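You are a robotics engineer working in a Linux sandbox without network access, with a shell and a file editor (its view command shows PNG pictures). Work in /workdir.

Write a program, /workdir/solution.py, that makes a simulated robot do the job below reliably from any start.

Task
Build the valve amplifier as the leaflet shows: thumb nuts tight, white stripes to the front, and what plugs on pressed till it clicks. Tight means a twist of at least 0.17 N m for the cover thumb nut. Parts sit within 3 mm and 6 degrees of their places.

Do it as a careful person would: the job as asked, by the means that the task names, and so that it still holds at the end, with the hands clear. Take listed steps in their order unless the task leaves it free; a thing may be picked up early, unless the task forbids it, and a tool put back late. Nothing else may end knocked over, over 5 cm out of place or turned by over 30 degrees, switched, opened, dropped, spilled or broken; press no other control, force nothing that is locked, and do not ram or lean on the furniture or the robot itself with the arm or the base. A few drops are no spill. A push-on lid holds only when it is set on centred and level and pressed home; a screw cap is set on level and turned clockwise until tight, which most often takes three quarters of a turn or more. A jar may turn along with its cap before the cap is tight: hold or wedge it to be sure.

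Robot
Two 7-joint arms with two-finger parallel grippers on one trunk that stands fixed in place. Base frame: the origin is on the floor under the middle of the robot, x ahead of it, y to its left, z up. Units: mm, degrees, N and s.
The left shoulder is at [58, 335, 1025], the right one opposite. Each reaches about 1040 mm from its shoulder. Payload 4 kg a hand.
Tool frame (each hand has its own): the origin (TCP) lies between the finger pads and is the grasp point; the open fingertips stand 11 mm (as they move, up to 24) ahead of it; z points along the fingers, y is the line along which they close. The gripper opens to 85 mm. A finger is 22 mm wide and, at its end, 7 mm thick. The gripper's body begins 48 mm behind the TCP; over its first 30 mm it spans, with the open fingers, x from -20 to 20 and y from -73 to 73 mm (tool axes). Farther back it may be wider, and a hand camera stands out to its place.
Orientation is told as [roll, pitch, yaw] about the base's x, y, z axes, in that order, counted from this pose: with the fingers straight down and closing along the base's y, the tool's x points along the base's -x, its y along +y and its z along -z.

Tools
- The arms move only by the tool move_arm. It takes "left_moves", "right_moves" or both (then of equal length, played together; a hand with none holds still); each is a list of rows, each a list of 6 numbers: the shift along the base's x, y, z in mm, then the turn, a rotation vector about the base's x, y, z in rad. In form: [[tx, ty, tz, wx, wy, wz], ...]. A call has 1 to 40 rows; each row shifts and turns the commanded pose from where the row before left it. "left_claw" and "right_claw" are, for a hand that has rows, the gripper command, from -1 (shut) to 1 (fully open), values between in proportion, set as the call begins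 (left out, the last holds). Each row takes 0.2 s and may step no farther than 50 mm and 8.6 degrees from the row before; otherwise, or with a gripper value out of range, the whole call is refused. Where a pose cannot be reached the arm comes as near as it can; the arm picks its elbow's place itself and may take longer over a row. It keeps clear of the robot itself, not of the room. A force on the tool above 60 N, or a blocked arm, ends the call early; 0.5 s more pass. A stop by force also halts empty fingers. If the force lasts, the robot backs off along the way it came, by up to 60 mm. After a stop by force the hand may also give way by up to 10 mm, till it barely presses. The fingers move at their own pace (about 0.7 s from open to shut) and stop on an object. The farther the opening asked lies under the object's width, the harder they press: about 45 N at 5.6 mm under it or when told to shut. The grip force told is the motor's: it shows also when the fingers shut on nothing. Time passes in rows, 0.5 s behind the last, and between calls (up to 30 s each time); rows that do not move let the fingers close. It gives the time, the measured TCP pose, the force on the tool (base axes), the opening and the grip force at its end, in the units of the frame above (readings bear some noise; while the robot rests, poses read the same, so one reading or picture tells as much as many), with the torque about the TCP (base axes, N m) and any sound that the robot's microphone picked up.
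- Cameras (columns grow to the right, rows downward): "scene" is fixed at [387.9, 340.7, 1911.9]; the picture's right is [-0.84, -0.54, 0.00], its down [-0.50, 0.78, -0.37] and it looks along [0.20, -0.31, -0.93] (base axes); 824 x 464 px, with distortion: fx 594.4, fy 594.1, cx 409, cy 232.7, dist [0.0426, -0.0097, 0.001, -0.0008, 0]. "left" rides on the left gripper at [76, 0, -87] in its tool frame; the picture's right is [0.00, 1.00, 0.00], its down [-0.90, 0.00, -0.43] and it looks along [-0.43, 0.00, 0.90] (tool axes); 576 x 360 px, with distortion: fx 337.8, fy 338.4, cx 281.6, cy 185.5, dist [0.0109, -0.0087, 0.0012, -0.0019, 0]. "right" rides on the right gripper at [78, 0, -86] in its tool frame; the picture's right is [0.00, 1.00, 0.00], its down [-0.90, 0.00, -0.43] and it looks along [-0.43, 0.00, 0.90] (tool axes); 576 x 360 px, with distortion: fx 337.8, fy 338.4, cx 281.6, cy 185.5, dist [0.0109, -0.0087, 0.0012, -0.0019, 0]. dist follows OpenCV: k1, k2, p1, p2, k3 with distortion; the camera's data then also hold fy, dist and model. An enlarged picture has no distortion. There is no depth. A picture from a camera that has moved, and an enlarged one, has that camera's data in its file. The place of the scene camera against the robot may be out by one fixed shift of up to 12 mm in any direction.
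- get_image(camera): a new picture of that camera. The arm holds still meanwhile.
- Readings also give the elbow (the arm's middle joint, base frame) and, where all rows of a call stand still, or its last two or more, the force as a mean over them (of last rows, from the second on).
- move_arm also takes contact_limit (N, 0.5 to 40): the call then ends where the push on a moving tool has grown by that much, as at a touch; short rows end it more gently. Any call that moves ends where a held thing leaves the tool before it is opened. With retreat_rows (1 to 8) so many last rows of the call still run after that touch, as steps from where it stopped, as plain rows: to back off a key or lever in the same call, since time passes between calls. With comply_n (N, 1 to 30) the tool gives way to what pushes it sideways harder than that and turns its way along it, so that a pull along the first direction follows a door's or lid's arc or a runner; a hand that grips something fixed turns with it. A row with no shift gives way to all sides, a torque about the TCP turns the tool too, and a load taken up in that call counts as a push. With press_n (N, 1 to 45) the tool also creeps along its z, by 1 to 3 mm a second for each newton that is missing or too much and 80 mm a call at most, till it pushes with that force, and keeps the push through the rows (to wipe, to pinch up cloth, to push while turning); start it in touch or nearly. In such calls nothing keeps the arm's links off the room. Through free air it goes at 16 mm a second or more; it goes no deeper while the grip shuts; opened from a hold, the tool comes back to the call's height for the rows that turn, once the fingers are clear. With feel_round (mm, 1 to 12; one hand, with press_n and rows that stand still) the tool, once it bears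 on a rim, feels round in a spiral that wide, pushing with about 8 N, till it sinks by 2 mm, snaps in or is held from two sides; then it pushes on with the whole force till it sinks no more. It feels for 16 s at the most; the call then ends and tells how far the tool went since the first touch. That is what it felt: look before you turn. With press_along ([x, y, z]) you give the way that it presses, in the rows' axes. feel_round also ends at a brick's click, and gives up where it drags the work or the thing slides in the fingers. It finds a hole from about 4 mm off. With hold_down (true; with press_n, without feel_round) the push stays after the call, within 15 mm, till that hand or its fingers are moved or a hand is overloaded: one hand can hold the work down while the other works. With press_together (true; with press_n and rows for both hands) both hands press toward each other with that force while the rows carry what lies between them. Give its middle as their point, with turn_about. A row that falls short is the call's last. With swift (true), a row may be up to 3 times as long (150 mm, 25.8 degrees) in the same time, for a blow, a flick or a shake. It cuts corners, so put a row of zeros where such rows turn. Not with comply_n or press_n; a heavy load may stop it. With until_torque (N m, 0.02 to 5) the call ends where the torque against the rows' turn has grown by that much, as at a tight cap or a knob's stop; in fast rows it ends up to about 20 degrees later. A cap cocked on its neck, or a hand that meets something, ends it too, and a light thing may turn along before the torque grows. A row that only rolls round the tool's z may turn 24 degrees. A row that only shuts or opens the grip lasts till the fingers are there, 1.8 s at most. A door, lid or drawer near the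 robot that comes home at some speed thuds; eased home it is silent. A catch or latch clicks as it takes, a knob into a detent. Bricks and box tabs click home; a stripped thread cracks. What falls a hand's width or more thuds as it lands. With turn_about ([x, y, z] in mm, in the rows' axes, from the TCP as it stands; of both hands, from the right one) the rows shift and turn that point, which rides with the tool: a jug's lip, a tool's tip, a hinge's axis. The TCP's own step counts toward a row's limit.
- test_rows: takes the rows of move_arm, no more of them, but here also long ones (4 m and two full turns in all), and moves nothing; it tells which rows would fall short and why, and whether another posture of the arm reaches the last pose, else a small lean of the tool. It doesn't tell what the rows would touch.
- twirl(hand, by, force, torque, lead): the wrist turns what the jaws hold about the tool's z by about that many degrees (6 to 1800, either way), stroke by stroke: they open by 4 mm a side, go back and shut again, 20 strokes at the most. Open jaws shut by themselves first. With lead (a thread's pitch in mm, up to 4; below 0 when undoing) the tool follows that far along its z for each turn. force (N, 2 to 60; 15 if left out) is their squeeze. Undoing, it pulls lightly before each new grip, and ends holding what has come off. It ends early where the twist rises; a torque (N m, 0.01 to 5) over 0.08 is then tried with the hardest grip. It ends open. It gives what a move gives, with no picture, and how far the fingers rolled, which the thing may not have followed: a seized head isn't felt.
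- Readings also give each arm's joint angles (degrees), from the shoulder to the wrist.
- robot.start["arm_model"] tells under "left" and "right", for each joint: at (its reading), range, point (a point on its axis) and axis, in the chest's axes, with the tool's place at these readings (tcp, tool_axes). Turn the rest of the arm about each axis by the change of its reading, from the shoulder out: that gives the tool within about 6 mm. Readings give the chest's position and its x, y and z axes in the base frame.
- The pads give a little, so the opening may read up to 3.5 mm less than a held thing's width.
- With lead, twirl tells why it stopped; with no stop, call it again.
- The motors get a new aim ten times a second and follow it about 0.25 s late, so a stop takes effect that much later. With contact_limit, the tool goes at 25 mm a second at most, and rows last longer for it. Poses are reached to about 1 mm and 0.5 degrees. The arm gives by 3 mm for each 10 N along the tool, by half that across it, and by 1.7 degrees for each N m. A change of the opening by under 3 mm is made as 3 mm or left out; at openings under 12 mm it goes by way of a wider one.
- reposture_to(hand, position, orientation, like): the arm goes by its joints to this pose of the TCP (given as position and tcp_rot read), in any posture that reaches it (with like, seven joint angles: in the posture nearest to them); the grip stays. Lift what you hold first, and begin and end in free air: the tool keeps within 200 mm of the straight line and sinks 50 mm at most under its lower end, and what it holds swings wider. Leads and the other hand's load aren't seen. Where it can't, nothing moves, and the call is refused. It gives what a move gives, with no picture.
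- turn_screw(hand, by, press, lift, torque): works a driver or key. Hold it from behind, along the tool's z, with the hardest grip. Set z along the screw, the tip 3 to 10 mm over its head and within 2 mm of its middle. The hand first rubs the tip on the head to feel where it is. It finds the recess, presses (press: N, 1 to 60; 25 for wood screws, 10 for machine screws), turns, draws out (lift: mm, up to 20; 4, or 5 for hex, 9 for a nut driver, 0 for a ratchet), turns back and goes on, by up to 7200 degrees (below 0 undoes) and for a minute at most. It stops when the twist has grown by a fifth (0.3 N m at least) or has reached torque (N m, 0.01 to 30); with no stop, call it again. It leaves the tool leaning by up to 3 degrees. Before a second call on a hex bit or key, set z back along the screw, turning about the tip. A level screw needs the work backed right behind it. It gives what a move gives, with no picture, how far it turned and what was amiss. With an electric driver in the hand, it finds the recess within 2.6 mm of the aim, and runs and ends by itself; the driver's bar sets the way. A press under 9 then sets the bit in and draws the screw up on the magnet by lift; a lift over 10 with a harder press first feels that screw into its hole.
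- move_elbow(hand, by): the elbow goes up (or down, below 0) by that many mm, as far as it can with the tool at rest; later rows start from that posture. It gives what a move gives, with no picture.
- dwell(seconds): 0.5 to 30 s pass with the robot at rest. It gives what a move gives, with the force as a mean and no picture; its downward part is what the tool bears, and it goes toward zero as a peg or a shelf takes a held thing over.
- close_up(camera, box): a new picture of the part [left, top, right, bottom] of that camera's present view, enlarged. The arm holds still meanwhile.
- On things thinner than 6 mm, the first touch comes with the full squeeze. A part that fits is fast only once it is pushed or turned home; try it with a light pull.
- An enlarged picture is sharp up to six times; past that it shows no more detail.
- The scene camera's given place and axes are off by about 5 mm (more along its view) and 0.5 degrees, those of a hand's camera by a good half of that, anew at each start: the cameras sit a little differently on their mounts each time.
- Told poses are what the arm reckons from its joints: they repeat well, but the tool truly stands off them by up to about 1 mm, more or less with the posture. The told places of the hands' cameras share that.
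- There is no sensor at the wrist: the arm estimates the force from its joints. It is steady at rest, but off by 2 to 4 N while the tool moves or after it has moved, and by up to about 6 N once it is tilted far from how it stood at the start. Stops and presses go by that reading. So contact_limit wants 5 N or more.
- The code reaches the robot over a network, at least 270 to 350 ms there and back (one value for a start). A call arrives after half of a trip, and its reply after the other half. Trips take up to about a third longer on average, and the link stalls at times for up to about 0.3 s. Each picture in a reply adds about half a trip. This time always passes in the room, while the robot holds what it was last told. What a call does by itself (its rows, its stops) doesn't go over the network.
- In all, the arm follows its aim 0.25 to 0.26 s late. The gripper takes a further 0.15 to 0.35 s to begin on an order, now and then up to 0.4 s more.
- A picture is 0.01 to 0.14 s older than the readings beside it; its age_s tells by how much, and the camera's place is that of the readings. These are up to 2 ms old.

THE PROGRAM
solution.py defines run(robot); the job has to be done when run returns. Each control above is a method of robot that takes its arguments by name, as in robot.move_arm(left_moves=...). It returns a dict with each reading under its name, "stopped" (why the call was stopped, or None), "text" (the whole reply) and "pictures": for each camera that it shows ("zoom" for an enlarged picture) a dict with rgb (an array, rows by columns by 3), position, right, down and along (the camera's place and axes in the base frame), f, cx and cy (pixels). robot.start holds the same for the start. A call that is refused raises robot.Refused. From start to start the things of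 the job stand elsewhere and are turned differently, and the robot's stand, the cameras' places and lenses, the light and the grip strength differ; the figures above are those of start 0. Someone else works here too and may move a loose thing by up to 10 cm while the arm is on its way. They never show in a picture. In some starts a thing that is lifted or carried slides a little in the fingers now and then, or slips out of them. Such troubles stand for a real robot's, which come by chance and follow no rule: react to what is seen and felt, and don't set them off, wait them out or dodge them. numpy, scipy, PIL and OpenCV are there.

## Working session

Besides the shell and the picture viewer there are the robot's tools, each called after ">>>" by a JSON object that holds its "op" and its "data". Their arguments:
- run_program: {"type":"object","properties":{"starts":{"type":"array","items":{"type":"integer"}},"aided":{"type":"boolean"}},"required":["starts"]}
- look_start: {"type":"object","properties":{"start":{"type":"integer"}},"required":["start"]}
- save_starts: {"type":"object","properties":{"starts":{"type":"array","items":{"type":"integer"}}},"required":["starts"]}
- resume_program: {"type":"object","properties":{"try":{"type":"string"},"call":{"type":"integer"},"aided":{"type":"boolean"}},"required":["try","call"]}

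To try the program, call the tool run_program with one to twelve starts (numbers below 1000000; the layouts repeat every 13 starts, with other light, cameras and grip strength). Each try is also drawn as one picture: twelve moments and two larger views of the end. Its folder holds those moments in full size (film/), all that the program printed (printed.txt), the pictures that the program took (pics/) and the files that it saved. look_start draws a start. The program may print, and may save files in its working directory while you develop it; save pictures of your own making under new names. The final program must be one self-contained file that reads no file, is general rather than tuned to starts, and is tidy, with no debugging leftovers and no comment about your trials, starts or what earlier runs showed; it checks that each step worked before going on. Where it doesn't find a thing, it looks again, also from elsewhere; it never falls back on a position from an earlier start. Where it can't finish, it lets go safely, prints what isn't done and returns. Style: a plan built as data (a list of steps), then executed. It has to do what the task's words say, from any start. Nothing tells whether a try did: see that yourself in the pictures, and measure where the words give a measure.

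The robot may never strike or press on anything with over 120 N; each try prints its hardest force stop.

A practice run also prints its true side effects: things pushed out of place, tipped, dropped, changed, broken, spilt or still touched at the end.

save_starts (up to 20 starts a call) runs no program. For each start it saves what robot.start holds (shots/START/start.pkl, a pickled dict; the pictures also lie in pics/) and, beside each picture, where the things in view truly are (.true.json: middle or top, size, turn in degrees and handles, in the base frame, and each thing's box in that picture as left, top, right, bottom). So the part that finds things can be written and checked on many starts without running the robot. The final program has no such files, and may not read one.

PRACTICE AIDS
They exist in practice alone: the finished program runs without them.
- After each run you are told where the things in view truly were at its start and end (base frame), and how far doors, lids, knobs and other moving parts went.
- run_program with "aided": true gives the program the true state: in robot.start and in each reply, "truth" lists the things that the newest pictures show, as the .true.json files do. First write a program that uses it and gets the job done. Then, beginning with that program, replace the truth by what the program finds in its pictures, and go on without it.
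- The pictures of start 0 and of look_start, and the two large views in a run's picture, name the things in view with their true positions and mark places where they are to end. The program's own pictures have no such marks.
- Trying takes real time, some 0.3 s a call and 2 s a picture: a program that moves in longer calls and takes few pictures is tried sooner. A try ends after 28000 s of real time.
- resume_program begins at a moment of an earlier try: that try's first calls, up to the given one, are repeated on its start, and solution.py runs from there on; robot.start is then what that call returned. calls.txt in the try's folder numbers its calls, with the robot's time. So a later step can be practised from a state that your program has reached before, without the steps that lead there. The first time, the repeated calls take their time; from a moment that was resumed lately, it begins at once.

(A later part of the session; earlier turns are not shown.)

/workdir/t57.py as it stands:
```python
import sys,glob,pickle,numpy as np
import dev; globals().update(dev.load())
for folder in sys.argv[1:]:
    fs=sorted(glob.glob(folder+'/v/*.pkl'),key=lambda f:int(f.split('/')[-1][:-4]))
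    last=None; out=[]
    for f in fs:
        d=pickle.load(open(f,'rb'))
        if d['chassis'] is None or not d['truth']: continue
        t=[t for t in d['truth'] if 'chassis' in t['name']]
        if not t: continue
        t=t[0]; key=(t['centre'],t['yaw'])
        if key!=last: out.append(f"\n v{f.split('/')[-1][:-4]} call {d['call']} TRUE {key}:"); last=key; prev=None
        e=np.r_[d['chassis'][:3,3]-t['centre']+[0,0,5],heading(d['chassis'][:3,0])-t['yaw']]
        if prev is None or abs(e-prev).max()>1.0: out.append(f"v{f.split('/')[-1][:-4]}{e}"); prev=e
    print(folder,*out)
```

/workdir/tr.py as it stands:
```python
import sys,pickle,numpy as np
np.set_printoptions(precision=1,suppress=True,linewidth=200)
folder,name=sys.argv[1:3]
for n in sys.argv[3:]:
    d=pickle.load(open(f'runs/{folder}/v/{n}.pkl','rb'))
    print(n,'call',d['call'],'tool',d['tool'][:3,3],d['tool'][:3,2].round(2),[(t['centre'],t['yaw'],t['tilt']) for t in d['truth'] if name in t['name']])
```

```bash
cd /workdir && OMP_NUM_THREADS=1 python3 t57.py runs/021_start145 runs/021_start146 runs/021_start149 runs/021_start143 | cut -c1-900; grep -n "chassis" runs/021_start145/log.txt | tail -50 | cut -c1-110
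```

```text
runs/021_start145 
 v11 call 19 TRUE ([700.0, -20.0, 816.0], -90.0): v11[ 0.1 -0.8  0.8 -0.3] v19[-0.4  0.5  0.1 -0.3] v24[-1.7 -0.6  0.8 -0.3] v27[ 0.3 -0.3  0.9 -0.3] v36[-0.8  0.9  0.3 -0.4] v47[ 0.2  0.   1.1 -0.3] v78[-0.1  0.  -0.4 -0.2] v111[-0.6 -0.1  0.6 -0.2] v118[-1.7 -0.8  0.4 -0.3] v122[-0.6 -0.   0.6 -0.4] v134[-0.2 -1.   0.6 -0.4] v145[-0.1 -3.   0.8 -0.2] v153[-0.  -0.7  0.4 -0.4]
runs/021_start146 
 v11 call 19 TRUE ([700.0, 30.0, 816.0], -90.0): v11[-0.9  0.9 -0.5  0.3] v14[ 0.3 -0.3 -0.3  0.3] v30[-0.8  0.2  0.6  0.2] v40[-0.8 -0.  -0.4  0.3] v71[-1.2  1.1 -0.4  0.3] v72[-1.3 -0.2 -0.6  0.3] v83[-0.9  0.8 -0.3  0.3] v125[-2.1  1.4 -0.7  0.2] v131[-0.5  0.9 -0.5  0.2] v139[-1.5  1.9 -0.6  0.3] v146[ 0.2  0.4 -0.4  0.3]
runs/021_start149 
 v11 call 19 TRUE ([700.0, -20.0, 816.0], -90.0): v11[ 0.  -0.2 -0.9 -0.1] v28[-0.3  0.6  0.3 -0.1] v31[-0.   0.4 -1.  -0.1] v40[-0.8  0.4  0.8 -0. ] v99[-0.3  0.1 -0.9 -0.1] v100[-0.5  0.5  0.2 -0.5] v122[-0.3  0.2 -1.  -0. ] v129[-0.5  0.6  0.2 -0.1] v193[-0.5  0.4 -1.  -0.2] v199[-0.2  0.2  0.  -0.1] v206[ 0.1 -1.4  0.  -0.3] v215[-0.1 -0.2 -0.5 -0.2]
runs/021_start143 
 v11 call 19 TRUE ([634.0, -67.0, 816.0], -92.0): v11[ 1.4 -0.5 -1.   0.6] v15[ 1.7 -1.6 -0.8  0.6] v20[ 0.6 -1.2 -0.6  0.6] v24[ 2.6 -1.3 -1.   0.6] v28[ 0.1 -0.1 -1.   0.6] v32[ 0.2 -1.1  0.1  0.7] v50[-0.8  0.4 -0.6  0.6] v91[-2.   0.1 -0.7  0.7] v104[-0.5  0.5 -1.1  0.6] v111[-1.4  1.6 -1.2  0.5] v118[ 0.9 -0.6 -1.   0.6] v124[ 2.9 -0.7 -1.3  0.7] v140[ 1.1 -0.3  0.1  0.7] v141[ 3.2  0.7 -1.3  0.7] v148[ 2.   0.  -0.9  0.8] v156[ 1.7 -1.1 -1.1  0.4] v157[ 2.  -0.1 -0.9  0.7]
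391:[283 v48 615s] chassis 0.79 126 [-0.1 -0.   0.3 -0.  -0.  -0. ]
395:[285 v49 618s] chassis 0.79 233 [-0.7 -0.4 -0.4 -0.  -0.   0.1]
476:[337 v66 724s] chassis 0.76 106 [ 0.8  0.   0.2 -0.   0.  -0.1]
480:[339 v67 726s] chassis 0.78 102 [-0.  -0.4 -0.2  0.   0.   0. ]
495:[348 v68 739s] chassis 0.78 153 [ 0.1  0.4  0.1  0.  -0.   0. ]
499:[350 v69 742s] chassis 0.76 189 [-0.5 -0.6 -0.6  0.   0.   0. ]
525:[364 v74 779s] chassis 0.72 169 [-0.   0.4 -0.1 -0.  -0.  -0.1]
529:[366 v75 781s] chassis 0.68 129 [ 0.3  0.  -0.   0.  -0.  -0. ]
542:[374 v76 793s] chassis 0.74 250 [ 0.  -0.   0.1 -0.  -0.   0. ]
546:[376 v77 796s] chassis 0.7 334 [-0.8  0.4 -0.7  0.   0.   0. ]
562:[385 v80 814s] chassis 0.77 131 [-0.  -0.3  0.7 -0.  -0.  -0.2]
566:[387 v81 816s] chassis 0.74 110 [-0.2 -0.3  0.1 -0.  -0.   0.1]
570:[389 v82 818s] chassis 0.74 108 [ 0.1  0.2 -0.1 -0.  -0.   0.1]
584:[397 v83 831s] chassis 0.85 244 [ 0.1 -0.  -0.2 -0.  -0.  -0. ]
588:[399 v84 834s] chassis 0.81 390 [-0.6 -0.1 -0.  -0.   0.   0.1]
611:[410 v88 854s] chassis 0.66 121 [ 1.1 -0.1  0.3 -0.  -0.  -0.2]
615:[412 v89 856s] chassis 0.64 118 [ 0.  -0.  -0.2 -0.  -0.   0. ]
629:[420 v90 868s] chassis 0.74 244 [-0.  -0.2  0.2 -0.  -0.   0.1]
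633:[422 v91 871s] chassis 0.73 309 [-0.7  0.4 -0.1 -0.   0.   0. ]
681:[443 v99 932s] chassis 0.84 161 [-0.3 -0.2  0.  -0.   0.  -0. ]
685:[445 v100 935s] chassis 0.8 147 [ 0.  -0.2  0.1 -0.  -0.  -0.1]
701:[454 v101 948s] chassis 0.88 346 [-0.   0.4  0.1 -0.   0.   0.1]
705:[456 v102 951s] chassis 0.82 414 [-0.2  0.1 -0.4  0.   0.   0.1]
749:[475 v109 1010s] chassis 0.61 106 [ 0.4  0.4  0.5  0.  -0.  -0.1]
753:[477 v110 1012s] chassis 0.63 97 [-0.2 -0.4  0.   0.   0.   0. ]
769:[486 v111 1025s] chassis 0.67 274 [ 0.   0.3 -0.7  0.  -0.  -0. ]
773:[488 v112 1028s] chassis 0.66 301 [ 0.1 -0.   0.1  0.   0.  -0. ]
789:[498 v115 1044s] chassis 0.72 123 [-1.1 -1.3  0.5 -0.  -0.   0.1]
793:[500 v116 1046s] chassis 0.77 138 [ 0.2  0.  -0.3 -0.  -0.   0.1]
809:[509 v117 1059s] chassis 0.85 190 [-0.2  0.3  0.1 -0.  -0.  -0.2]
813:[511 v118 1062s] chassis 0.78 331 [-0.4 -0.1 -0.5 -0.  -0.   0.1]
830:[520 v121 1080s] chassis 0.8 443 [ 1.5  0.9  0.7  0.  -0.  -0.1]
834:[522 v122 1082s] chassis 0.76 394 [ 0.2  0.   0.1  0.  -0.  -0. ]
848:[530 v123 1094s] chassis 0.75 472 [ 0.2  0.1 -0.5  0.  -0.   0. ]
867:[541 v127 1116s] chassis 0.63 97 [-0.6 -0.9  0.4 -0.  -0.  -0. ]
872:[543 v128 1118s] chassis 0.68 99 [-0.2 -0.3  0.3  0.   0.  -0. ]
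888:[552 v129 1132s] chassis 0.61 65 [ 0.2  0.2  0.  -0.   0.   0. ]
910:[563 v133 1152s] chassis 0.84 51 [ 0.6 -0.3 -0.3 -0.  -0.  -0.1]
915:[565 v134 1154s] chassis 0.96 26 [ 0.1 -0.4  0.1 -0.  -0.   0. ]
932:[574 v135 1167s] chassis 0.89 51 [-0.1  0.   0.2  0.  -0.  -0. ]
955:[587 v140 1196s] chassis 0.74 134 [ 0.   0.5 -0.5  0.   0.   0.1]
960:[589 v141 1199s] chassis 0.8 133 [-0.1 -0.4 -0.4 -0.  -0.   0. ]
972:[594 v142 1206s] chassis 0.77 130 [ 0.1  0.8  0.6  0.   0.  -0. ]
977:[596 v143 1208s] chassis 0.82 139 [ 0.  -0.6 -0.7 -0.   0.   0. ]
999:[606 v144 1228s] chassis 0.65 98 [ 0.  -2.2  1.1 -0.   0.   0. ]
1031:[625 v152 1256s] chassis 0.79 51 [ 0.1  2.3 -0.4  0.  -0.  -0.2]
1036:[627 v153 1258s] chassis 0.77 47 [-0.1  0.  -0.1  0.  -0.  -0. ]
1048:[632 v154 1265s] chassis 0.8 55 [ 0.1 -0.   0.2  0.  -0.   0. ]
1053:[634 v155 1266s] chassis 0.73 42 [ 0.4  0.4  0.   0.  -0.  -0. ]
1075:[644 v156 1284s] chassis 0.85 52 [-0.3  0.6  0.1  0.  -0.   0. ]
```

```bash
cd /workdir && OMP_NUM_THREADS=1 python3 vv.py runs/021_start145 133 134 140 142 144 152
```

```text
(no output)
```

View /workdir/view/vv.png

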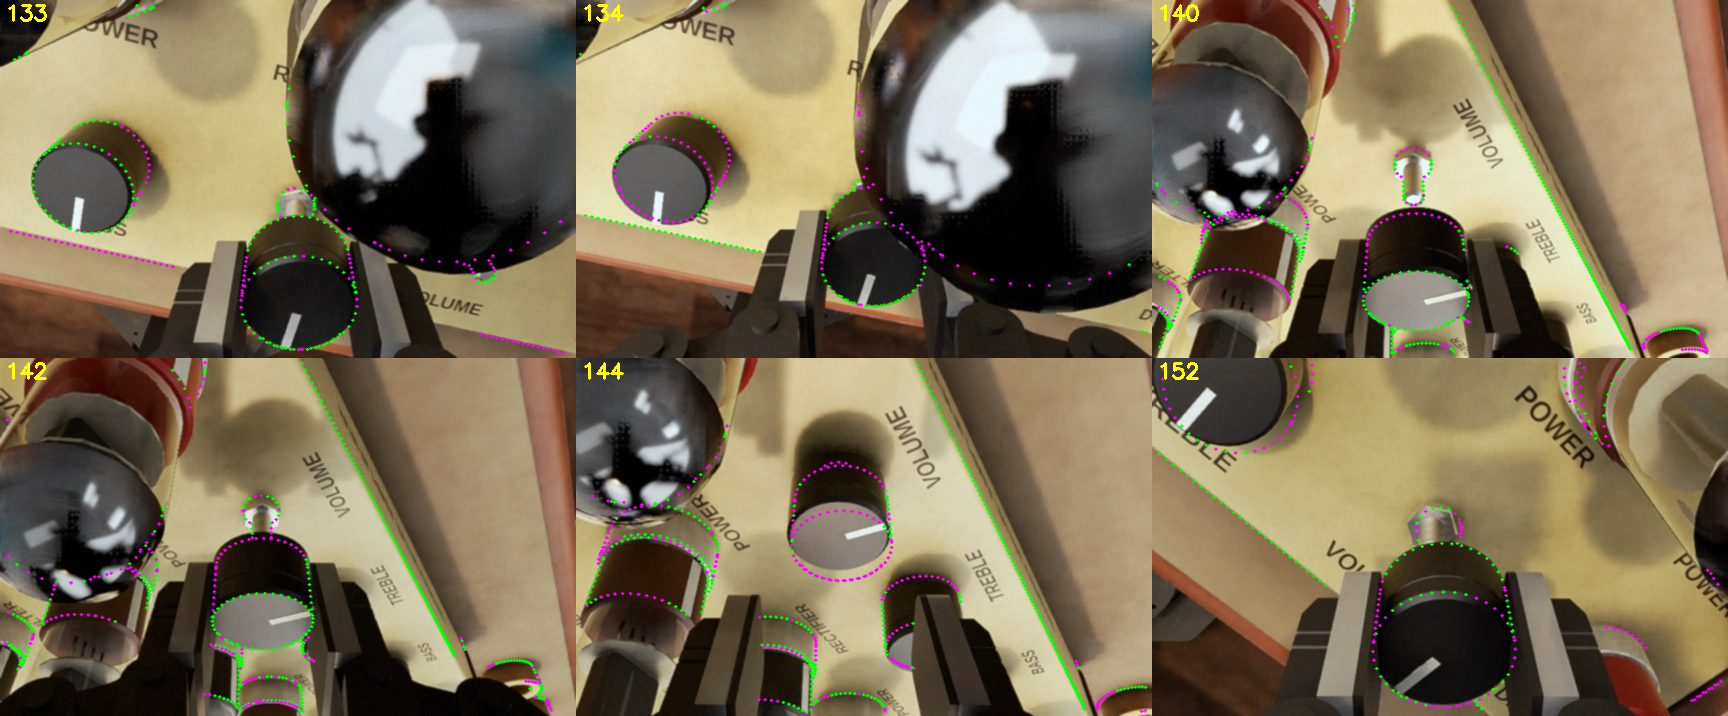

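```bash
cd /workdir && cat t56.py; OMP_NUM_THREADS=1 python3 t56.py runs/021_start144 runs/021_start149 runs/021_start147 | cut -c1-150 | head -120
```

```text
import sys,glob,pickle,numpy as np
import dev; globals().update(dev.load())
NAMES={'transformer cover':'cover','rectifier valve':'rectifier','filter capacitor':'capacitor','cover thumb nut':'thumb nut','pointer knob':'knob'}
for folder in sys.argv[1:]:
    fs=sorted(glob.glob(folder+'/v/*.pkl'),key=lambda f:int(f.split('/')[-1][:-4]))
    last=None
    for f in fs:
        d=pickle.load(open(f,'rb'))
        if not d['load'] or not d['truth']: continue
        (n,T,m,r),g,w=d['load']
        if abs(d['width']-w)>8: continue
        Tb=d['tool']@inverse(g); sh=KINDS[n].shape; mid=apply(Tb,sh.middle)
        c=[t for t in d['truth'] if NAMES.get(t['name'],t['name'])==n]
        if not c: print(folder[-3:],f.split('/')[-1],n,'not in truth'); continue
        t=min(c,key=lambda t:np.linalg.norm(mid-t['centre']))
        off=np.array(t['centre'])-mid
        if np.linalg.norm(off)>2.7: print(folder[-3:],f.split('/')[-1],d['call'],n,'off base',off,'tool',off@d['tool'][:3,:3],'tilt',round(180-lean(d['tool'])),'size',t.get('size'), 'w',d['width'])
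print(t)
144 72.pkl 380 rectifier off base [ -8.1   8.  -26.1] tool [-15.8   0.1  23.7] tilt 10 size [36.0, 36.0, 103.0] w 34.7
144 73.pkl 386 rectifier off base [ -6.1   6.3 -22.7] tool [-14.6  -0.1  19.5] tilt 16 size [36.0, 36.0, 103.0] w 34.7
144 116.pkl 499 power valve off base [-0.1 -0.1 -2.7] tool [-0.6  0.1  2.6] tilt 9 size [31.0, 31.0, 89.0] w 28.0
144 178.pkl 632 power valve off base [-3.4 -3.1 12.1] tool [ 8.9  0.2 -9.3] tilt 33 size [31.0, 31.0, 89.0] w 30.4
149 39.pkl 270 fuse carrier off base [-0.6 -3.2 -0.5] tool [ 3.  -0.3 -1.2] tilt 30 size [18.0, 18.0, 34.0] w 17.3
149 107.pkl 448 capacitor off base [ 0.6 -1.9 -2.3] tool [-1.  -0.1  2.8] tilt 60 size [31.0, 31.0, 71.0] w 29.9
149 170.pkl 626 power valve off base [-2.5 -0.6  3.6] tool [ 1.9 -0.8 -3.9] tilt 60 size [31.0, 31.0, 89.0] w 28.8
149 171.pkl 628 power valve off base [-1.5 -0.4  3.4] tool [ 2.4 -0.4 -2.9] tilt 63 size [31.0, 31.0, 89.0] w 28.8
149 172.pkl 630 power valve off base [-2.  -0.7  2.6] tool [ 1.4 -0.4 -3.1] tilt 63 size [31.0, 31.0, 89.0] w 28.8
149 197.pkl 719 knob off base [ 2.1 -1.7  2.6] tool [ 2.7  0.4 -2.5] tilt 0 size [26.0, 26.0, 19.0] w 25.9
149 198.pkl 721 knob off base [ 2.1 -1.2  1.4] tool [ 2.4  0.  -1.4] tilt 1 size [26.0, 26.0, 19.0] w 25.9
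149 205.pkl 751 knob off base [  0.6  58.7 -26.8] tool [45.2 41.8 19.3] tilt 10 size [26.0, 26.0, 19.0] w 25.6
149 206.pkl 753 knob off base [ -0.4  58.5 -17.3] tool [46.8 37.9  9.4] tilt 10 size [26.0, 26.0, 19.0] w 25.6
149 207.pkl 758 knob off base [  0.9  59.6 -20.7] tool [46.9 40.2 12.9] tilt 9 size [26.0, 26.0, 19.0] w 25.6
149 208.pkl 760 knob off base [ -0.2  58.8 -17.4] tool [44.2 41.  11. ] tilt 9 size [26.0, 26.0, 19.0] w 25.6
149 213.pkl 784 knob off base [ -1.8 117.5 -29.4] tool [-84.5 -81.6  29.5] tilt 0 size [26.0, 26.0, 19.0] w 25.6
149 214.pkl 786 knob off base [  0.3 115.6 -16.5] tool [-82.3 -81.2  16.5] tilt 0 size [26.0, 26.0, 19.0] w 25.6
147 78.pkl 412 power valve off base [ 2.7 -3.5 -1.1] tool [ 4.1 -0.6  1.9] tilt 10 size [31.0, 31.0, 89.0] w 28.5
147 79.pkl 414 power valve off base [ 2.8 -3.2 11.6] tool [  5.9  -0.9 -10.8] tilt 9 size [31.0, 31.0, 89.0] w 28.5
147 83.pkl 435 power valve off base [ 2.5 -2.6 -1.8] tool [ 3.1 -0.9  2.4] tilt 10 size [31.0, 31.0, 89.0] w 28.5
147 84.pkl 437 power valve off base [ 2.9 -3.  10.7] tool [ 5.8 -1.  -9.9] tilt 10 size [31.0, 31.0, 89.0] w 28.5
147 104.pkl 491 power valve off base [ 2.3 -1.   6.3] tool [ 3.6 -0.2 -5.8] tilt 10 size [31.0, 31.0, 89.0] w 28.5
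147 112.pkl 515 power valve off base [ 3.  -1.4 -1.8] tool [ 2.9 -0.2  2.3] tilt 10 size [31.0, 31.0, 89.0] w 27.9
147 113.pkl 517 power valve off base [ 3.5 -1.3 -1.8] tool [ 3.3 -0.6  2.4] tilt 10 size [31.0, 31.0, 89.0] w 27.9
147 114.pkl 522 power valve off base [ 2.7 -1.6 -2.2] tool [2.8 0.  2.7] tilt 10 size [31.0, 31.0, 89.0] w 27.9
147 115.pkl 524 power valve off base [ 3.  -1.5 -1.8] tool [ 3.  -0.2  2.3] tilt 10 size [31.0, 31.0, 89.0] w 27.9
147 172.pkl 681 power valve off base [-1.4  6.1  1.5] tool [ 3.9  0.2 -5. ] tilt 38 size [31.0, 31.0, 89.0] w 30.9
147 173.pkl 683 power valve off base [-1.2  6.5  0.8] tool [ 3.3  0.6 -5.8] tilt 54 size [31.0, 31.0, 89.0] w 30.9
147 174.pkl 688 power valve off base [-1.   7.   0.7] tool [ 3.5  0.9 -6.1] tilt 54 size [31.0, 31.0, 89.0] w 30.9
147 175.pkl 690 power valve off base [-0.9  7.1  1.4] tool [ 3.   0.9 -6.5] tilt 54 size [31.0, 31.0, 89.0] w 30.9
147 176.pkl 692 power valve off base [-1.4  6.9  1.3] tool [ 3.   0.4 -6.5] tilt 54 size [31.0, 31.0, 89.0] w 30.9
147 209.pkl 816 knob off base [ 43.3 297.   37.7] tool [-271.5 -120.4   57.3] tilt 20 size [26.0, 26.0, 19.0] w 26.1
147 212.pkl 829 knob off base [  0.5  58.6 -28.5] tool [-14.8 -56.5  28.9] tilt 0 size [26.0, 26.0, 19.0] w 25.5
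147 213.pkl 831 knob off base [ -0.5  59.  -18. ] tool [-15.9 -56.8  17.9] tilt 0 size [26.0, 26.0, 19.0] w 25.5
147 214.pkl 833 knob off base [  0.1  57.6 -16.7] tool [-15.  -55.7  16.6] tilt 0 size [26.0, 26.0, 19.0] w 25.5
147 215.pkl 838 knob off base [  0.   57.6 -21.4] tool [-15.5 -55.5  21.3] tilt 0 size [26.0, 26.0, 19.0] w 25.5
147 216.pkl 840 knob off base [  0.2  58.  -17. ] tool [-14.9 -56.1  16.9] tilt 0 size [26.0, 26.0, 19.0] w 25.5
147 220.pkl 861 knob off base [ 42.5 297.1  37.6] tool [-292.3  -41.9   65.7] tilt 20 size [26.0, 26.0, 19.0] w 25.5
147 223.pkl 874 knob off base [ -0.1 116.1 -28.6] tool [-81.7  82.7  28. ] tilt 0 size [26.0, 26.0, 19.0] w 25.5
147 224.pkl 876 knob off base [ -0.1 117.1 -18.3] tool [-82.9  82.7  17.7] tilt 0 size [26.0, 26.0, 19.0] w 25.5
{'name': 'pointer knob', 'centre': [629.0, 38.0, 824.0], 'size': [26.0, 26.0, 19.0], 'yaw': -91.0, 'tilt': 0, 'foot_top_z': [814.0, 833.0]}
```

```bash
cd /workdir && OMP_NUM_THREADS=1 python3 vv.py runs/021_start144 71 72 73 && cp view/vv.png view/a.png && OMP_NUM_THREADS=1 python3 vv.py runs/021_start147 77 78 79 112 && python3 -c "
import cv2,numpy as np
a=cv2.imread('view/a.png');b=cv2.imread('view/vv.png');print(a.shape,b.shape)
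cv2.imwrite('view/vv.png',cv2.resize(np.vstack([a,b]),None,fx=0.8,fy=0.8,interpolation=cv2.INTER_AREA))"; python3 tr.py 021_start144 rect 70 71 72 73; grep -E "v7[0-3] " runs/021_start144/log.txt | cut -c1-220 | grep -v "review False"
```

```text
(1002, 1612, 3) (1002, 1612, 3)
70 call 368 tool [732.3 335.9 899.1] [ 0.2 -0.1 -1. ] [([735.0, 335.0, 815.0], -65.0, 0)]
71 call 371 tool [732.3 336.  826.4] [ 0.2 -0.1 -1. ] [([735.0, 335.0, 815.0], -65.0, 0)]
72 call 380 tool [574.1 338.  854.1] [ 0.1 -0.1 -1. ] [([568.0, 344.0, 818.0], -94.0, 27)]
73 call 386 tool [733.1 338.6 857.8] [ 0.2 -0.2 -1. ] [([730.0, 342.0, 821.0], -93.0, 22)]
[368 v70 768s] review True rectifier 0 [735.2 335.5 816.3] [-0.1 -0.5 -0. ] 0.92 69 2.9 2.8
[369 v70 770s]     mv l 1 {} at [731.8 335.7 899.2] err [-0.4 -0.4  0.1] 0.1 F [-0.7  0.1 -0.1] Mz -0.07 w 52.0 q [ 12  52  34  59 -34  68  39] 
[370 v70 773s]     mv l 8 {'limit': 9} at [731.9 335.1 825.7] err [-0.3 -1.  -0.4] 0.1 F [1.1 0.6 1. ] Mz 0.13 w 52.0 q [ 12  56  31  64 -36  59  42] 
[371 v71 773s] at grasp 0.79 46 3.0 [-0.1  0.2  0.1  0.  -0.1  0. ] hand off [ 0.2  0.2 -0.2]
[372 v71 776s]     mv l 1 {'_claw': -1.0} at [732.4 335.5 826.6] err [ 0.1 -0.5  0.2] 0.1 F [0.9 0.5 0.8] Mz 0.13 w 34.7 q [ 12  56  31  64 -36  59  42] 
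[373 v71 777s]     mv l 2 {} at [731.6 335.7 848.5] err [-0.7 -0.3  0.1] 0.1 F [ 0.6 -0.4 -2.3] Mz -0.06 w 34.7 q [ 12  55  32  63 -34  61  41] 
[374 v71 780s]     mv l 11 {} at [687.5  -7.7 904.5] err [1.9 9.9 4.8] 1.8 F [ 0.1 12.4  6.6] Mz -0.01 w 34.7 q [ 37  58  31  41 -29  76  28] 
[375 v71 781s]     mv l 1 {} at [682.6 -32.1 902.2] err [ -3.  -14.5   2.5] 1.5 F [ 1.1 -0.6  7.2] Mz -0.08 w 34.7 q [ 37  59  29  42 -31  75  28] 
[375 v71 781s] 
[375 v71 781s] PRINT   the left hand fell short
[377 v71 785s]     mv l 1 {} at [682.4 -28.  914.4] err [-0.8  2.6 -7.9] 0.4 F [ 1.4  1.1 -0.2] Mz 0.06 w 34.7 q [ 37  58  29  41 -31  76  28] 
[378 v71 786s]     mv l 1 {} at [684.4 -30.6 923.2] err [1.2 0.  0.9] 0.5 F [ 0.6  0.  -0.2] Mz 0.06 w 34.7 q [ 36  58  29  40 -31  77  28] 
[379 v71 789s]     mv l 11 {} at [574.3 337.7 853.8] err [1.2 0.4 0.5] 0.3 F [ 0.3 -0.1  1.5] Mz 0.19 w 34.7 q [ 12  37  27  97 -34  48  77] 
[380 v72 789s] holder 0.96 65 [-0.   0.1 -0.1]
[380 v72 789s] held 0.4 20 1.88 [[-0.2  0.3 -0. ] [ 0.1 -0.2 -0. ]] 0.58 34 2.08 [[ 0.   0.  -4.4] [ 0.1 -6.3  0. ]]
[380 v72 789s] line up [-1.9  3.6 24. ] 6.0 5.25
[381 v72 791s]   call move_arm {'contact_limit': 9} stopped in row 2 (left hand): the force on the tool changed by as much as was asked; the commanded pose now li ['heard: thud'] [0.5, -0.5, -0.6] 34.7 []
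[381 v72 791s]     mv l 2 {'limit': 9} at [573.5 338.3 854.6] err [ 1.5 -0.1  8.6] 2.3 F [ 0.5 -0.5 -0.6] Mz 0.23 w 34.7 q [  8  35  24 100 -37  44  82] 
[382 v72 792s]   call move_arm {'contact_limit': 9} stopped in row 1 (left hand): the force on the tool changed by as much as was asked; the commanded pose now li [] [-0.6, 0.4, -0.2] 34.7 []
[382 v72 792s]     mv l 1 {'limit': 9} at [573.5 337.9 854.4] err [ 1.5 -0.5  8.4] 1.5 F [-0.6  0.4 -0.2] Mz 0.17 w 34.7 q [  7  35  23 101 -38  44  83] 
[382 v72 792s] 
[382 v72 792s] PRINT   the rectifier met something on its way
[384 v72 796s]     mv l 1 {} at [573.6 338.2 874.2] err [ 0.   0.4 -0.1] 0.1 F [ 1.2  0.7 -1.1] Mz 0.03 w 34.7 q [  8  34  24  99 -36  47  80] 
[385 v72 798s]     mv l 6 {} at [732.6 338.2 857.5] err [0.4 0.  0.2] 0.5 F [-0.1  0.  -0.3] Mz 0.17 w 34.7 q [  4  53  24  64 -36  61  71] 
[386 v73 798s] holder 0.82 50 [-0.1  0.1 -0. ]
[386 v73 798s] held 0.59 37 1.99 [[-0.   0.   0. ] [ 0.1 -0.4  0. ]] 0.26 21 1.81 [[ -0.3  -0.  -12.2] [  0.1  -3.2   0. ]]
[386 v73 798s] line up [ 0.6  0.8 27.7] 0.8 1.07
[387 v73 800s]   call move_arm {'contact_limit': 9} stopped in row 3 (left hand): the force on the tool changed by as much as was asked; the commanded pose now li [] [-0.9, 0.0, 0.0] 34.7 []
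[387 v73 800s]     mv l 3 {'limit': 9} at [730.8 338.6 854.5] err [-1.2  0.2  8.5] 0.3 F [-0.9  0.   0. ] Mz 0.17 w 34.7 q [  4  52  23  65 -37  60  72] 
[388 v73 802s]   call move_arm {'contact_limit': 9} stopped in row 1 (left hand): the force on the tool changed by as much as was asked; the commanded pose now li [] [-0.2, 1.6, 0.3] 34.7 []
[388 v73 802s]     mv l 1 {'limit': 9} at [731.1 338.3 854.5] err [-0.9 -0.1  8.5] 0.2 F [-0.2  1.6  0.3] Mz 0.16 w 34.7 q [  4  52  23  65 -36  60  71] 
[388 v73 802s] 
[388 v73 802s] PRINT   the rectifier met something on its way
[390 v73 805s]     mv l 1 {} at [730.8 337.3 874.2] err [-0.2 -0.9 -0.3] 0.2 F [ 1.3  0.5 -0.4] Mz -0.05 w 34.7 q [  4  51  23  64 -36  62  70] 
[390 v73 805s] 
[390 v73 805s] PRINT   a pose is out of the left hand's reach
[392 v73 809s]     mv l 1 {} at [731.  337.9 893.1] err [ 0.   0.5 -1.3] 0.1 F [ 0.  -0.2 -1.9] Mz 0.03 w 34.7 q [  4  50  23  62 -35  64  69] 
[392 v73 809s] 
[392 v73 809s] PRINT   a pose is out of the left hand's reach
[394 v73 812s]     mv l 1 {} at [731.1 337.5 913.3] err [-0.2 -0.4 -1.4] 0.1 F [ 1.4 -0.5 -1.6] Mz 0.09 w 34.7 q [  4  49  23  60 -34  67  68] 
[394 v73 812s] 
[394 v73 812s] PRINT   a pose is out of the left hand's reach
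[396 v73 816s]     mv l 1 {} at [731.1 338.1 933.3] err [-0.1  0.8 -0.6] 0.1 F [ 0.1 -0.5 -1. ] Mz 0.28 w 34.7 q [  4  48  24  58 -33  69  66] 
[397 v73 820s]   call move_arm {'contact_limit': 7} stopped in row 19 (left hand): the force on the tool changed by as much as was asked; the commanded pose now l [] [0.1, 0.2, 1.3] 34.7 []
[397 v73 820s]     mv l 40 {'limit': 7} at [731.3 339.  854.5] err [  0.1   1.7 120.6] 0.1 F [0.1 0.2 1.3] Mz 0.2 w 34.7 q [  3  52  22  65 -36  60  71] 
[398 v73 822s]     mv l 1 {'_claw': 0.13} at [731.1 337.9 854.7] err [-0.2 -1.1  0.2] 0.1 F [0.7 0.  0.5] Mz 0.19 w 48.3 q [  3  52  22  65 -36  59  71] 
[399 v73 824s]     mv l 3 {} at [731.3 338.  914.8] err [ 0.  -1.   0.3] 0.1 F [ 0.4 -0.2 -1.8] Mz -0.07 w 48.3 q [  3  49  23  60 -33  67  67] 
[400 v73 825s]     mv l 3 {'_claw': 0.41} at [654.6 360.  995.8] err [-1.1 -1.4 -0.2] 0.4 F [ 0.8 -0.3 -1. ] Mz -0.03 w 60.5 q [ 10  29  29  84 -33  54  60] 
```

View /workdir/view/vv.png

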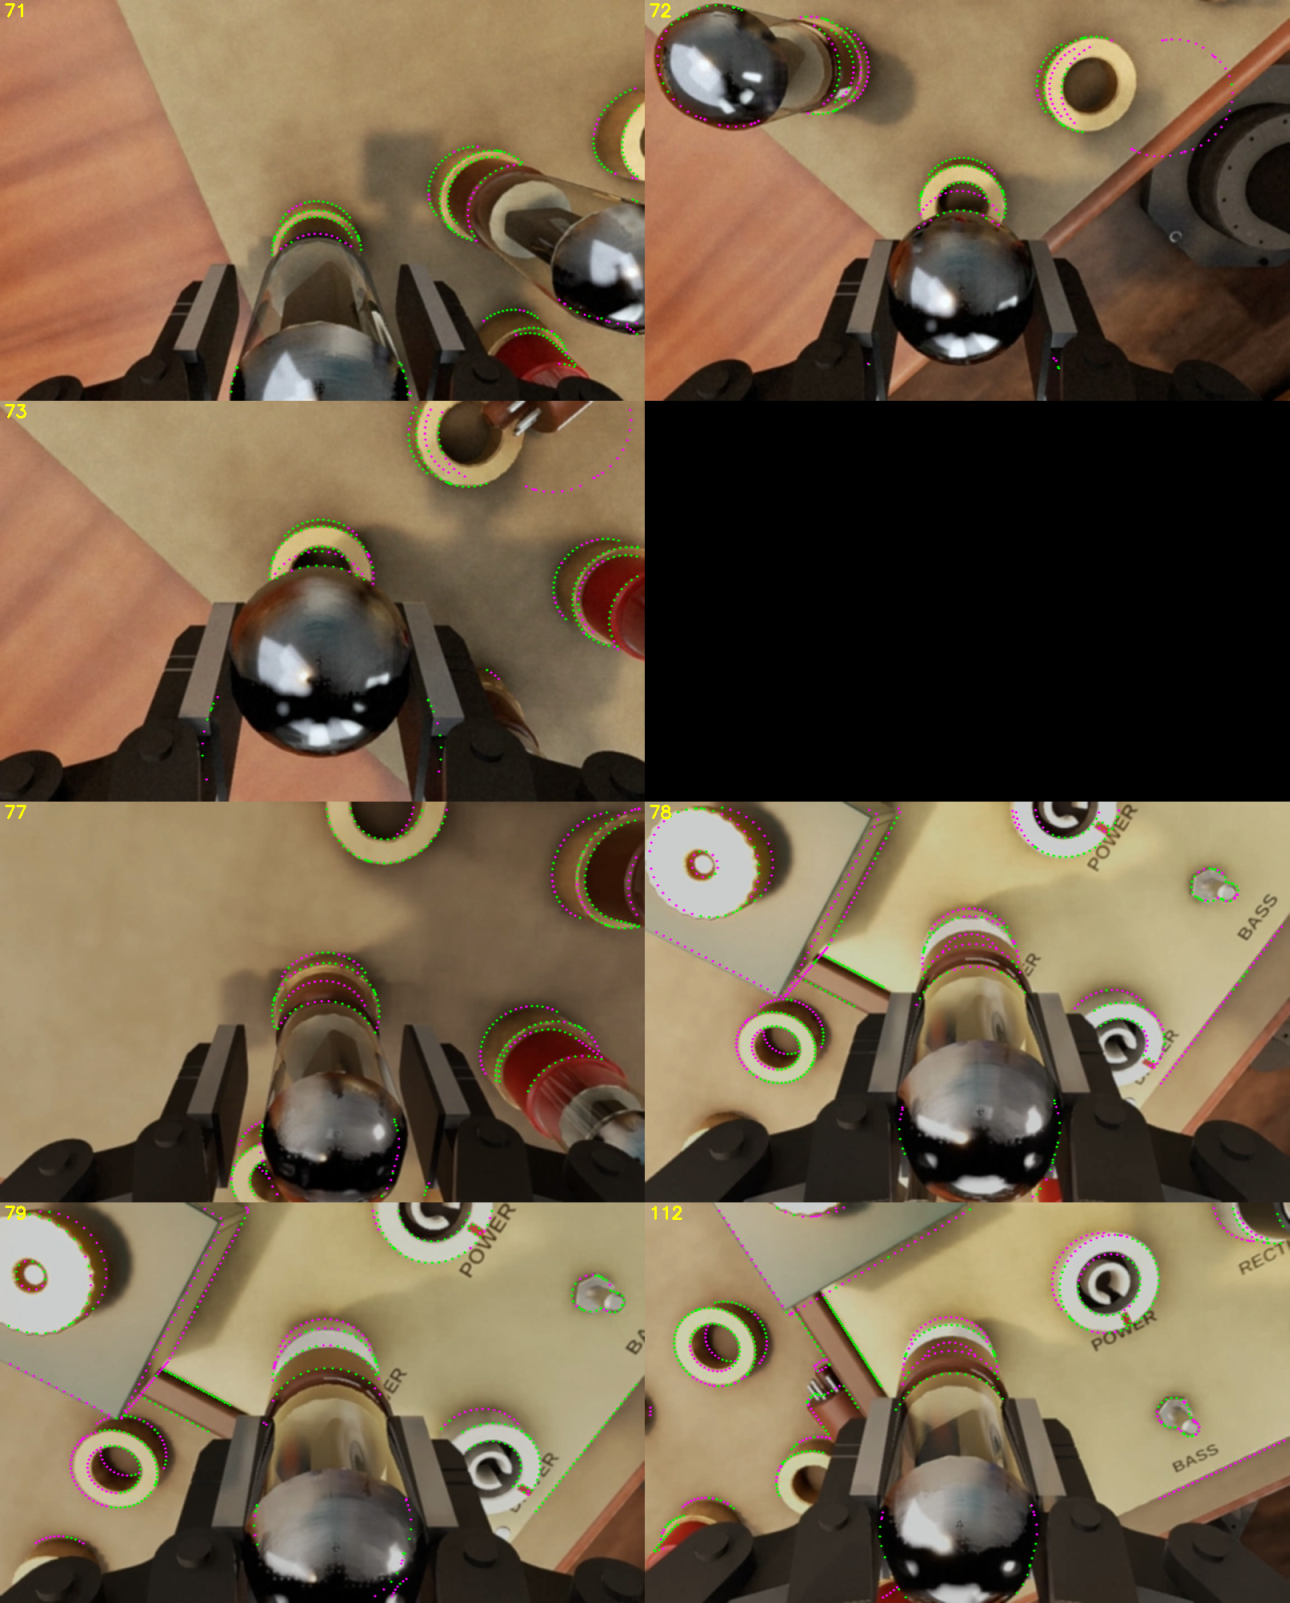

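```bash
cd /workdir && grep -E "v(4[4-9]|5[0-9]|6[0-2]) " runs/021_start149/log.txt | grep -vE "review False|  mv |chassis 0" | cut -c1-170 | head -50; python3 tr.py 021_start149 capac 48 50 52; OMP_NUM_THREADS=1 python3 vv.py runs/021_start149 50 51 52 53 54 55 56 57 58
```

```text
[291 v44 651s] holder 0.87 68 [-1.1 -0.7  0. ]
[291 v44 651s] held 0.41 37 3.15 [[-0.1  0.1 -0. ] [-0.  -0.2  0. ]] 0.33 33 2.6 [[ -0.3  -0.1 -11.8] [ -0.    1.1   0. ]]
[291 v44 651s] line up [ 0.3  0.7 27.5] 0.3 0.76
[293 v45 653s] holder 0.9 61 [ 0.4 -0.3  0. ]
[293 v45 653s] held 0.42 42 2.96 [[-0.1  0.   0.1] [ 0.   0.   0. ]] 0.38 38 2.84 [[  0.9   0.  -10.5] [  0.2  -3.    0. ]]
[293 v45 653s] line up [ 0.4 -0.4 16.2] 0.3 0.6
[295 v45 658s]   call move_arm {'contact_limit': 7} stopped in row 10 (left hand): the force on the tool changed by as much as was asked; the commanded pose now l [] [0.1
[295 v45 658s] lowered 0.7
[297 v45 661s] plan capacitor [710.5 167.9 775.3] 88 left 33.7 margin 5.0 w 29 tilts 36 52 to [655.  194.9 775.1] 0 False
[299 v46 668s] review True capacitor 89 [710.5 167.9 775.3] [ 0.2  0.4 -0.1] 0.63 106 4.0 4.0
[302 v47 673s] at grasp 0.7 140 3.6 [ 0.3 -0.1 -0.2 -0.3 -0.5 -0.1] hand off [ 1.6 -0.6 -1.3]
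[307 v48 683s] holder 0.76 61 [-0.3  1.1 -0. ]
[307 v48 683s] held 0.77 167 3.36 [[ 0.3 -0.3 -1. ] [-0.3 -0.9 -0. ]] 0.77 168 3.36 [[ 0.3 -0.3 -1. ] [-0.3 -1.1 -0. ]]
[307 v48 683s] line up [-0.5 -1.4 45. ] 0.9 1.69
[309 v49 686s] holder 0.67 53 [-0.2 -0.7  0. ]
[309 v49 686s] held 0.58 111 3.31 [[ 0.   0.1  0. ] [-0.  -0.  -0. ]] 0.59 115 3.26 [[-1.4  0.3 -0.4] [ 0.2  2.9 -0. ]]
[309 v49 686s] line up [ 0.3 -0.1 16.5] 0.3 0.37
[311 v49 691s] lowered -0.0
[313 v49 694s] plan capacitor [654.4 195.4 798.6] 0 left 2.3 margin 9.0 w 30 tilts 20 20 to [761.3  32.1 823.8] 0 True
[315 v50 699s] review True capacitor 0 [654.4 195.4 798.6] [0.3 1.2 0.4] 0.91 147 4.8 4.5
[315 v50 699s] stripe 0 False 0 0.0
[317 v51 702s] review True capacitor 0 [654.7 196.6 799. ] [-0.3 -1.  -0.1] 0.78 136 4.8 4.7
[317 v51 702s] stripe 0 False 0 0.0
[319 v52 706s] review True capacitor 0 [654.4 195.6 798.9] [-0.6  1.4  0.3] 0.91 154 4.5 4.2
[319 v52 706s] stripe 0 False 0 0.0
[321 v53 710s] review True capacitor 0 [653.9 197.  799.2] [ 0.1 -0.3 -0.1] 0.92 108 4.6 4.6
[321 v53 710s] stripe 105 False 10 0.0
[323 v54 712s] review True capacitor 0 [653.9 196.7 799.1] [-0.1 -0.   0. ] 0.9 104 4.3 4.3
[323 v54 712s] stripe 89 False 10 0.0
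[325 v55 716s] review True capacitor 0 [653.8 196.7 799.1] [ 0.8 -0.2 -0. ] 0.93 156 4.9 4.8
[325 v55 716s] stripe 0 False 0 0.0
[327 v56 720s] review True capacitor 0 [654.6 196.5 799.1] [-0.   0.7  0.2] 0.92 157 4.6 4.4
[327 v56 720s] stripe 0 False 0 0.0
[329 v57 724s] review True capacitor 0 [654.6 197.2 799.3] [-0.4 -0.4 -0.2] 0.88 106 4.8 4.7
[329 v57 724s] stripe 35 False 10 0.0
[331 v58 727s] review True capacitor 0 [654.2 196.8 799.1] [-0.2  0.2 -0.2] 0.86 103 4.5 4.5
[331 v58 727s] stripe 0 False 0 0.0
[331 v58 727s] 
[331 v58 727s] PRINT   a capacitor could not be seen well enough
[332 v58 730s] plan capacitor [653.9 197.  798.9] 0 left 2.2 margin 9.0 w 30 tilts 20 20 to [761.3  32.1 823.8] 0 True
[334 v59 734s] review True capacitor 0 [653.9 197.  798.9] [ 1.2 -0.   0.2] 0.91 159 4.7 4.7
[334 v59 734s] stripe 0 False 0 0.0
[336 v60 738s] review True capacitor 0 [655.1 197.  799.1] [-0.5 -0.7 -0.1] 0.79 137 4.8 4.7
[336 v60 738s] stripe 0 False 0 0.0
[338 v61 742s] review True capacitor 0 [654.6 196.3 799. ] [-0.5  1.2  0.1] 0.91 147 4.4 4.1
[338 v61 742s] stripe 0 False 0 0.0
[340 v62 745s] review True capacitor 0 [654.1 197.6 799.1] [-0.2 -1.1 -0.1] 0.91 107 4.6 4.4
[340 v62 745s] stripe 98 False 10 0.0
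48 call 307 tool [650.2 211.3 880.3] [ 0.2 -0.8 -0.6] [([654.0, 196.0, 845.0], 94.0, 1), ([621.0, 334.0, 776.0], -17.0, 91)]
50 call 315 tool [541.7 145.6 962. ] [ 0.6  0.2 -0.8] [([654.0, 196.0, 799.0], 93.0, 0), ([621.0, 334.0, 776.0], -17.0, 91)]
52 call 319 tool [596.3  60.6 941.8] [ 0.3  0.7 -0.7] [([654.0, 196.0, 799.0], 93.0, 0), ([621.0, 334.0, 776.0], -17.0, 91)]
```

View /workdir/view/vv.png

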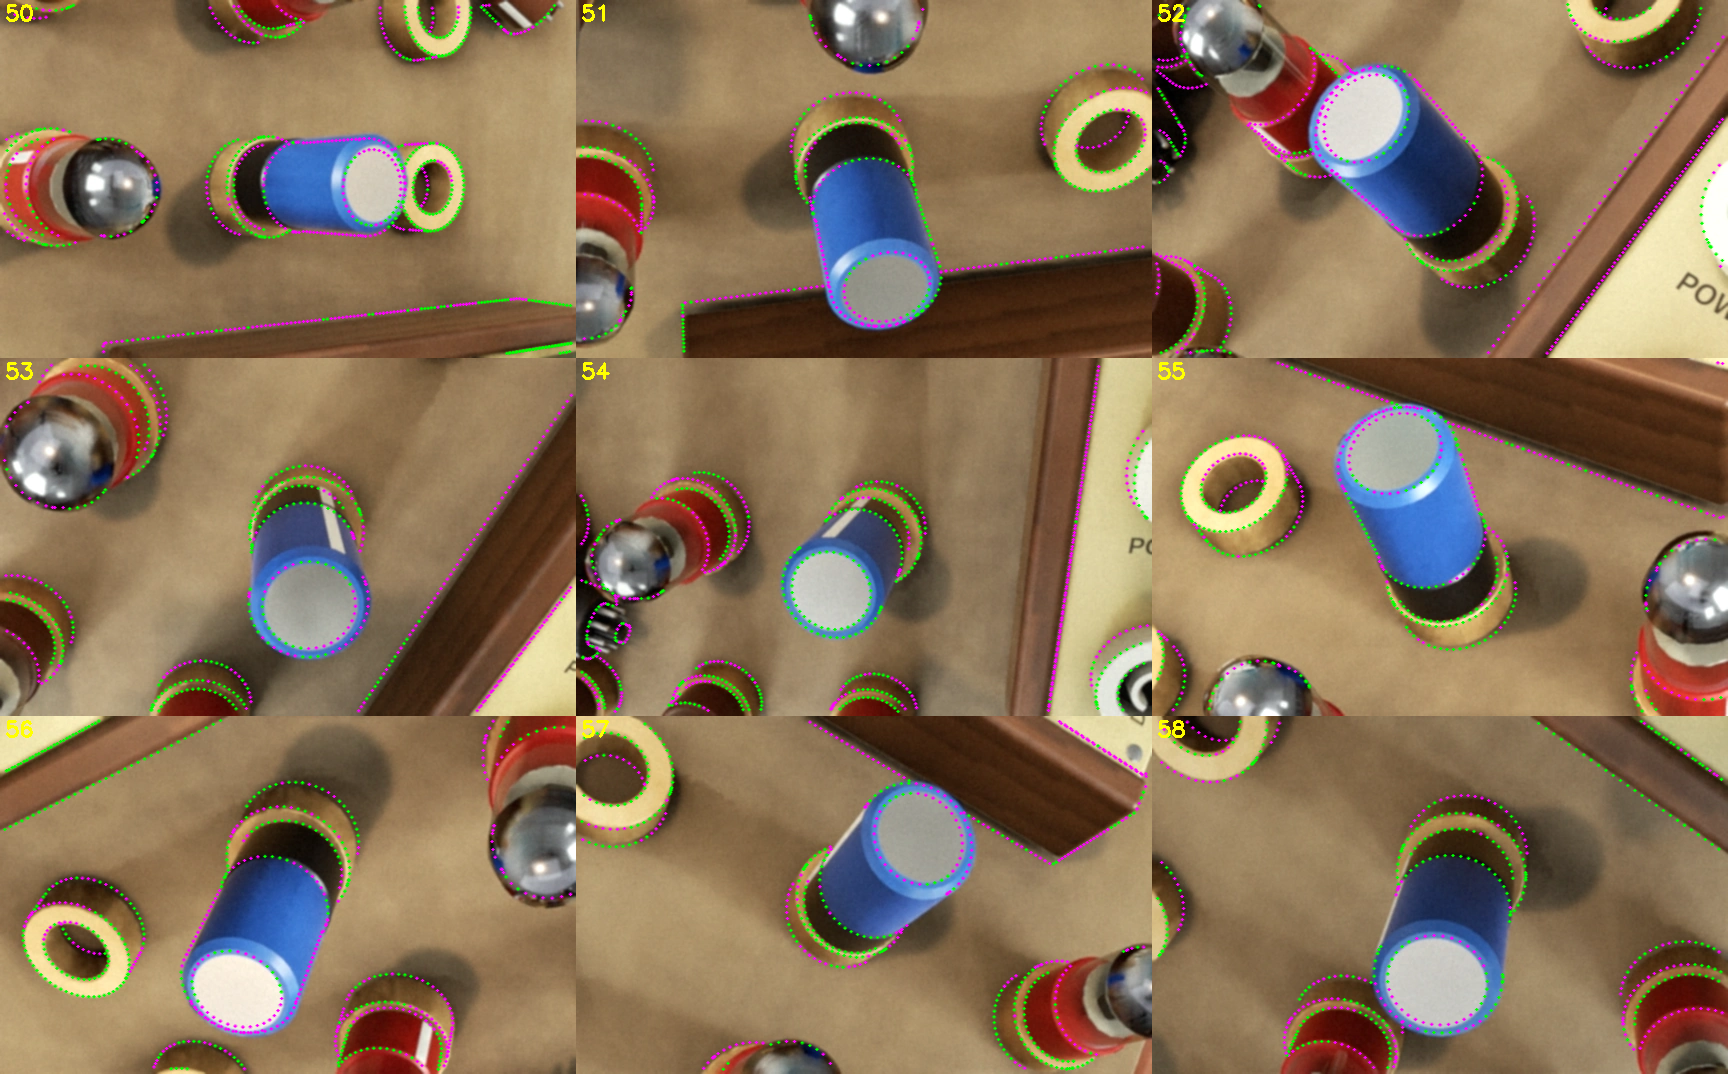

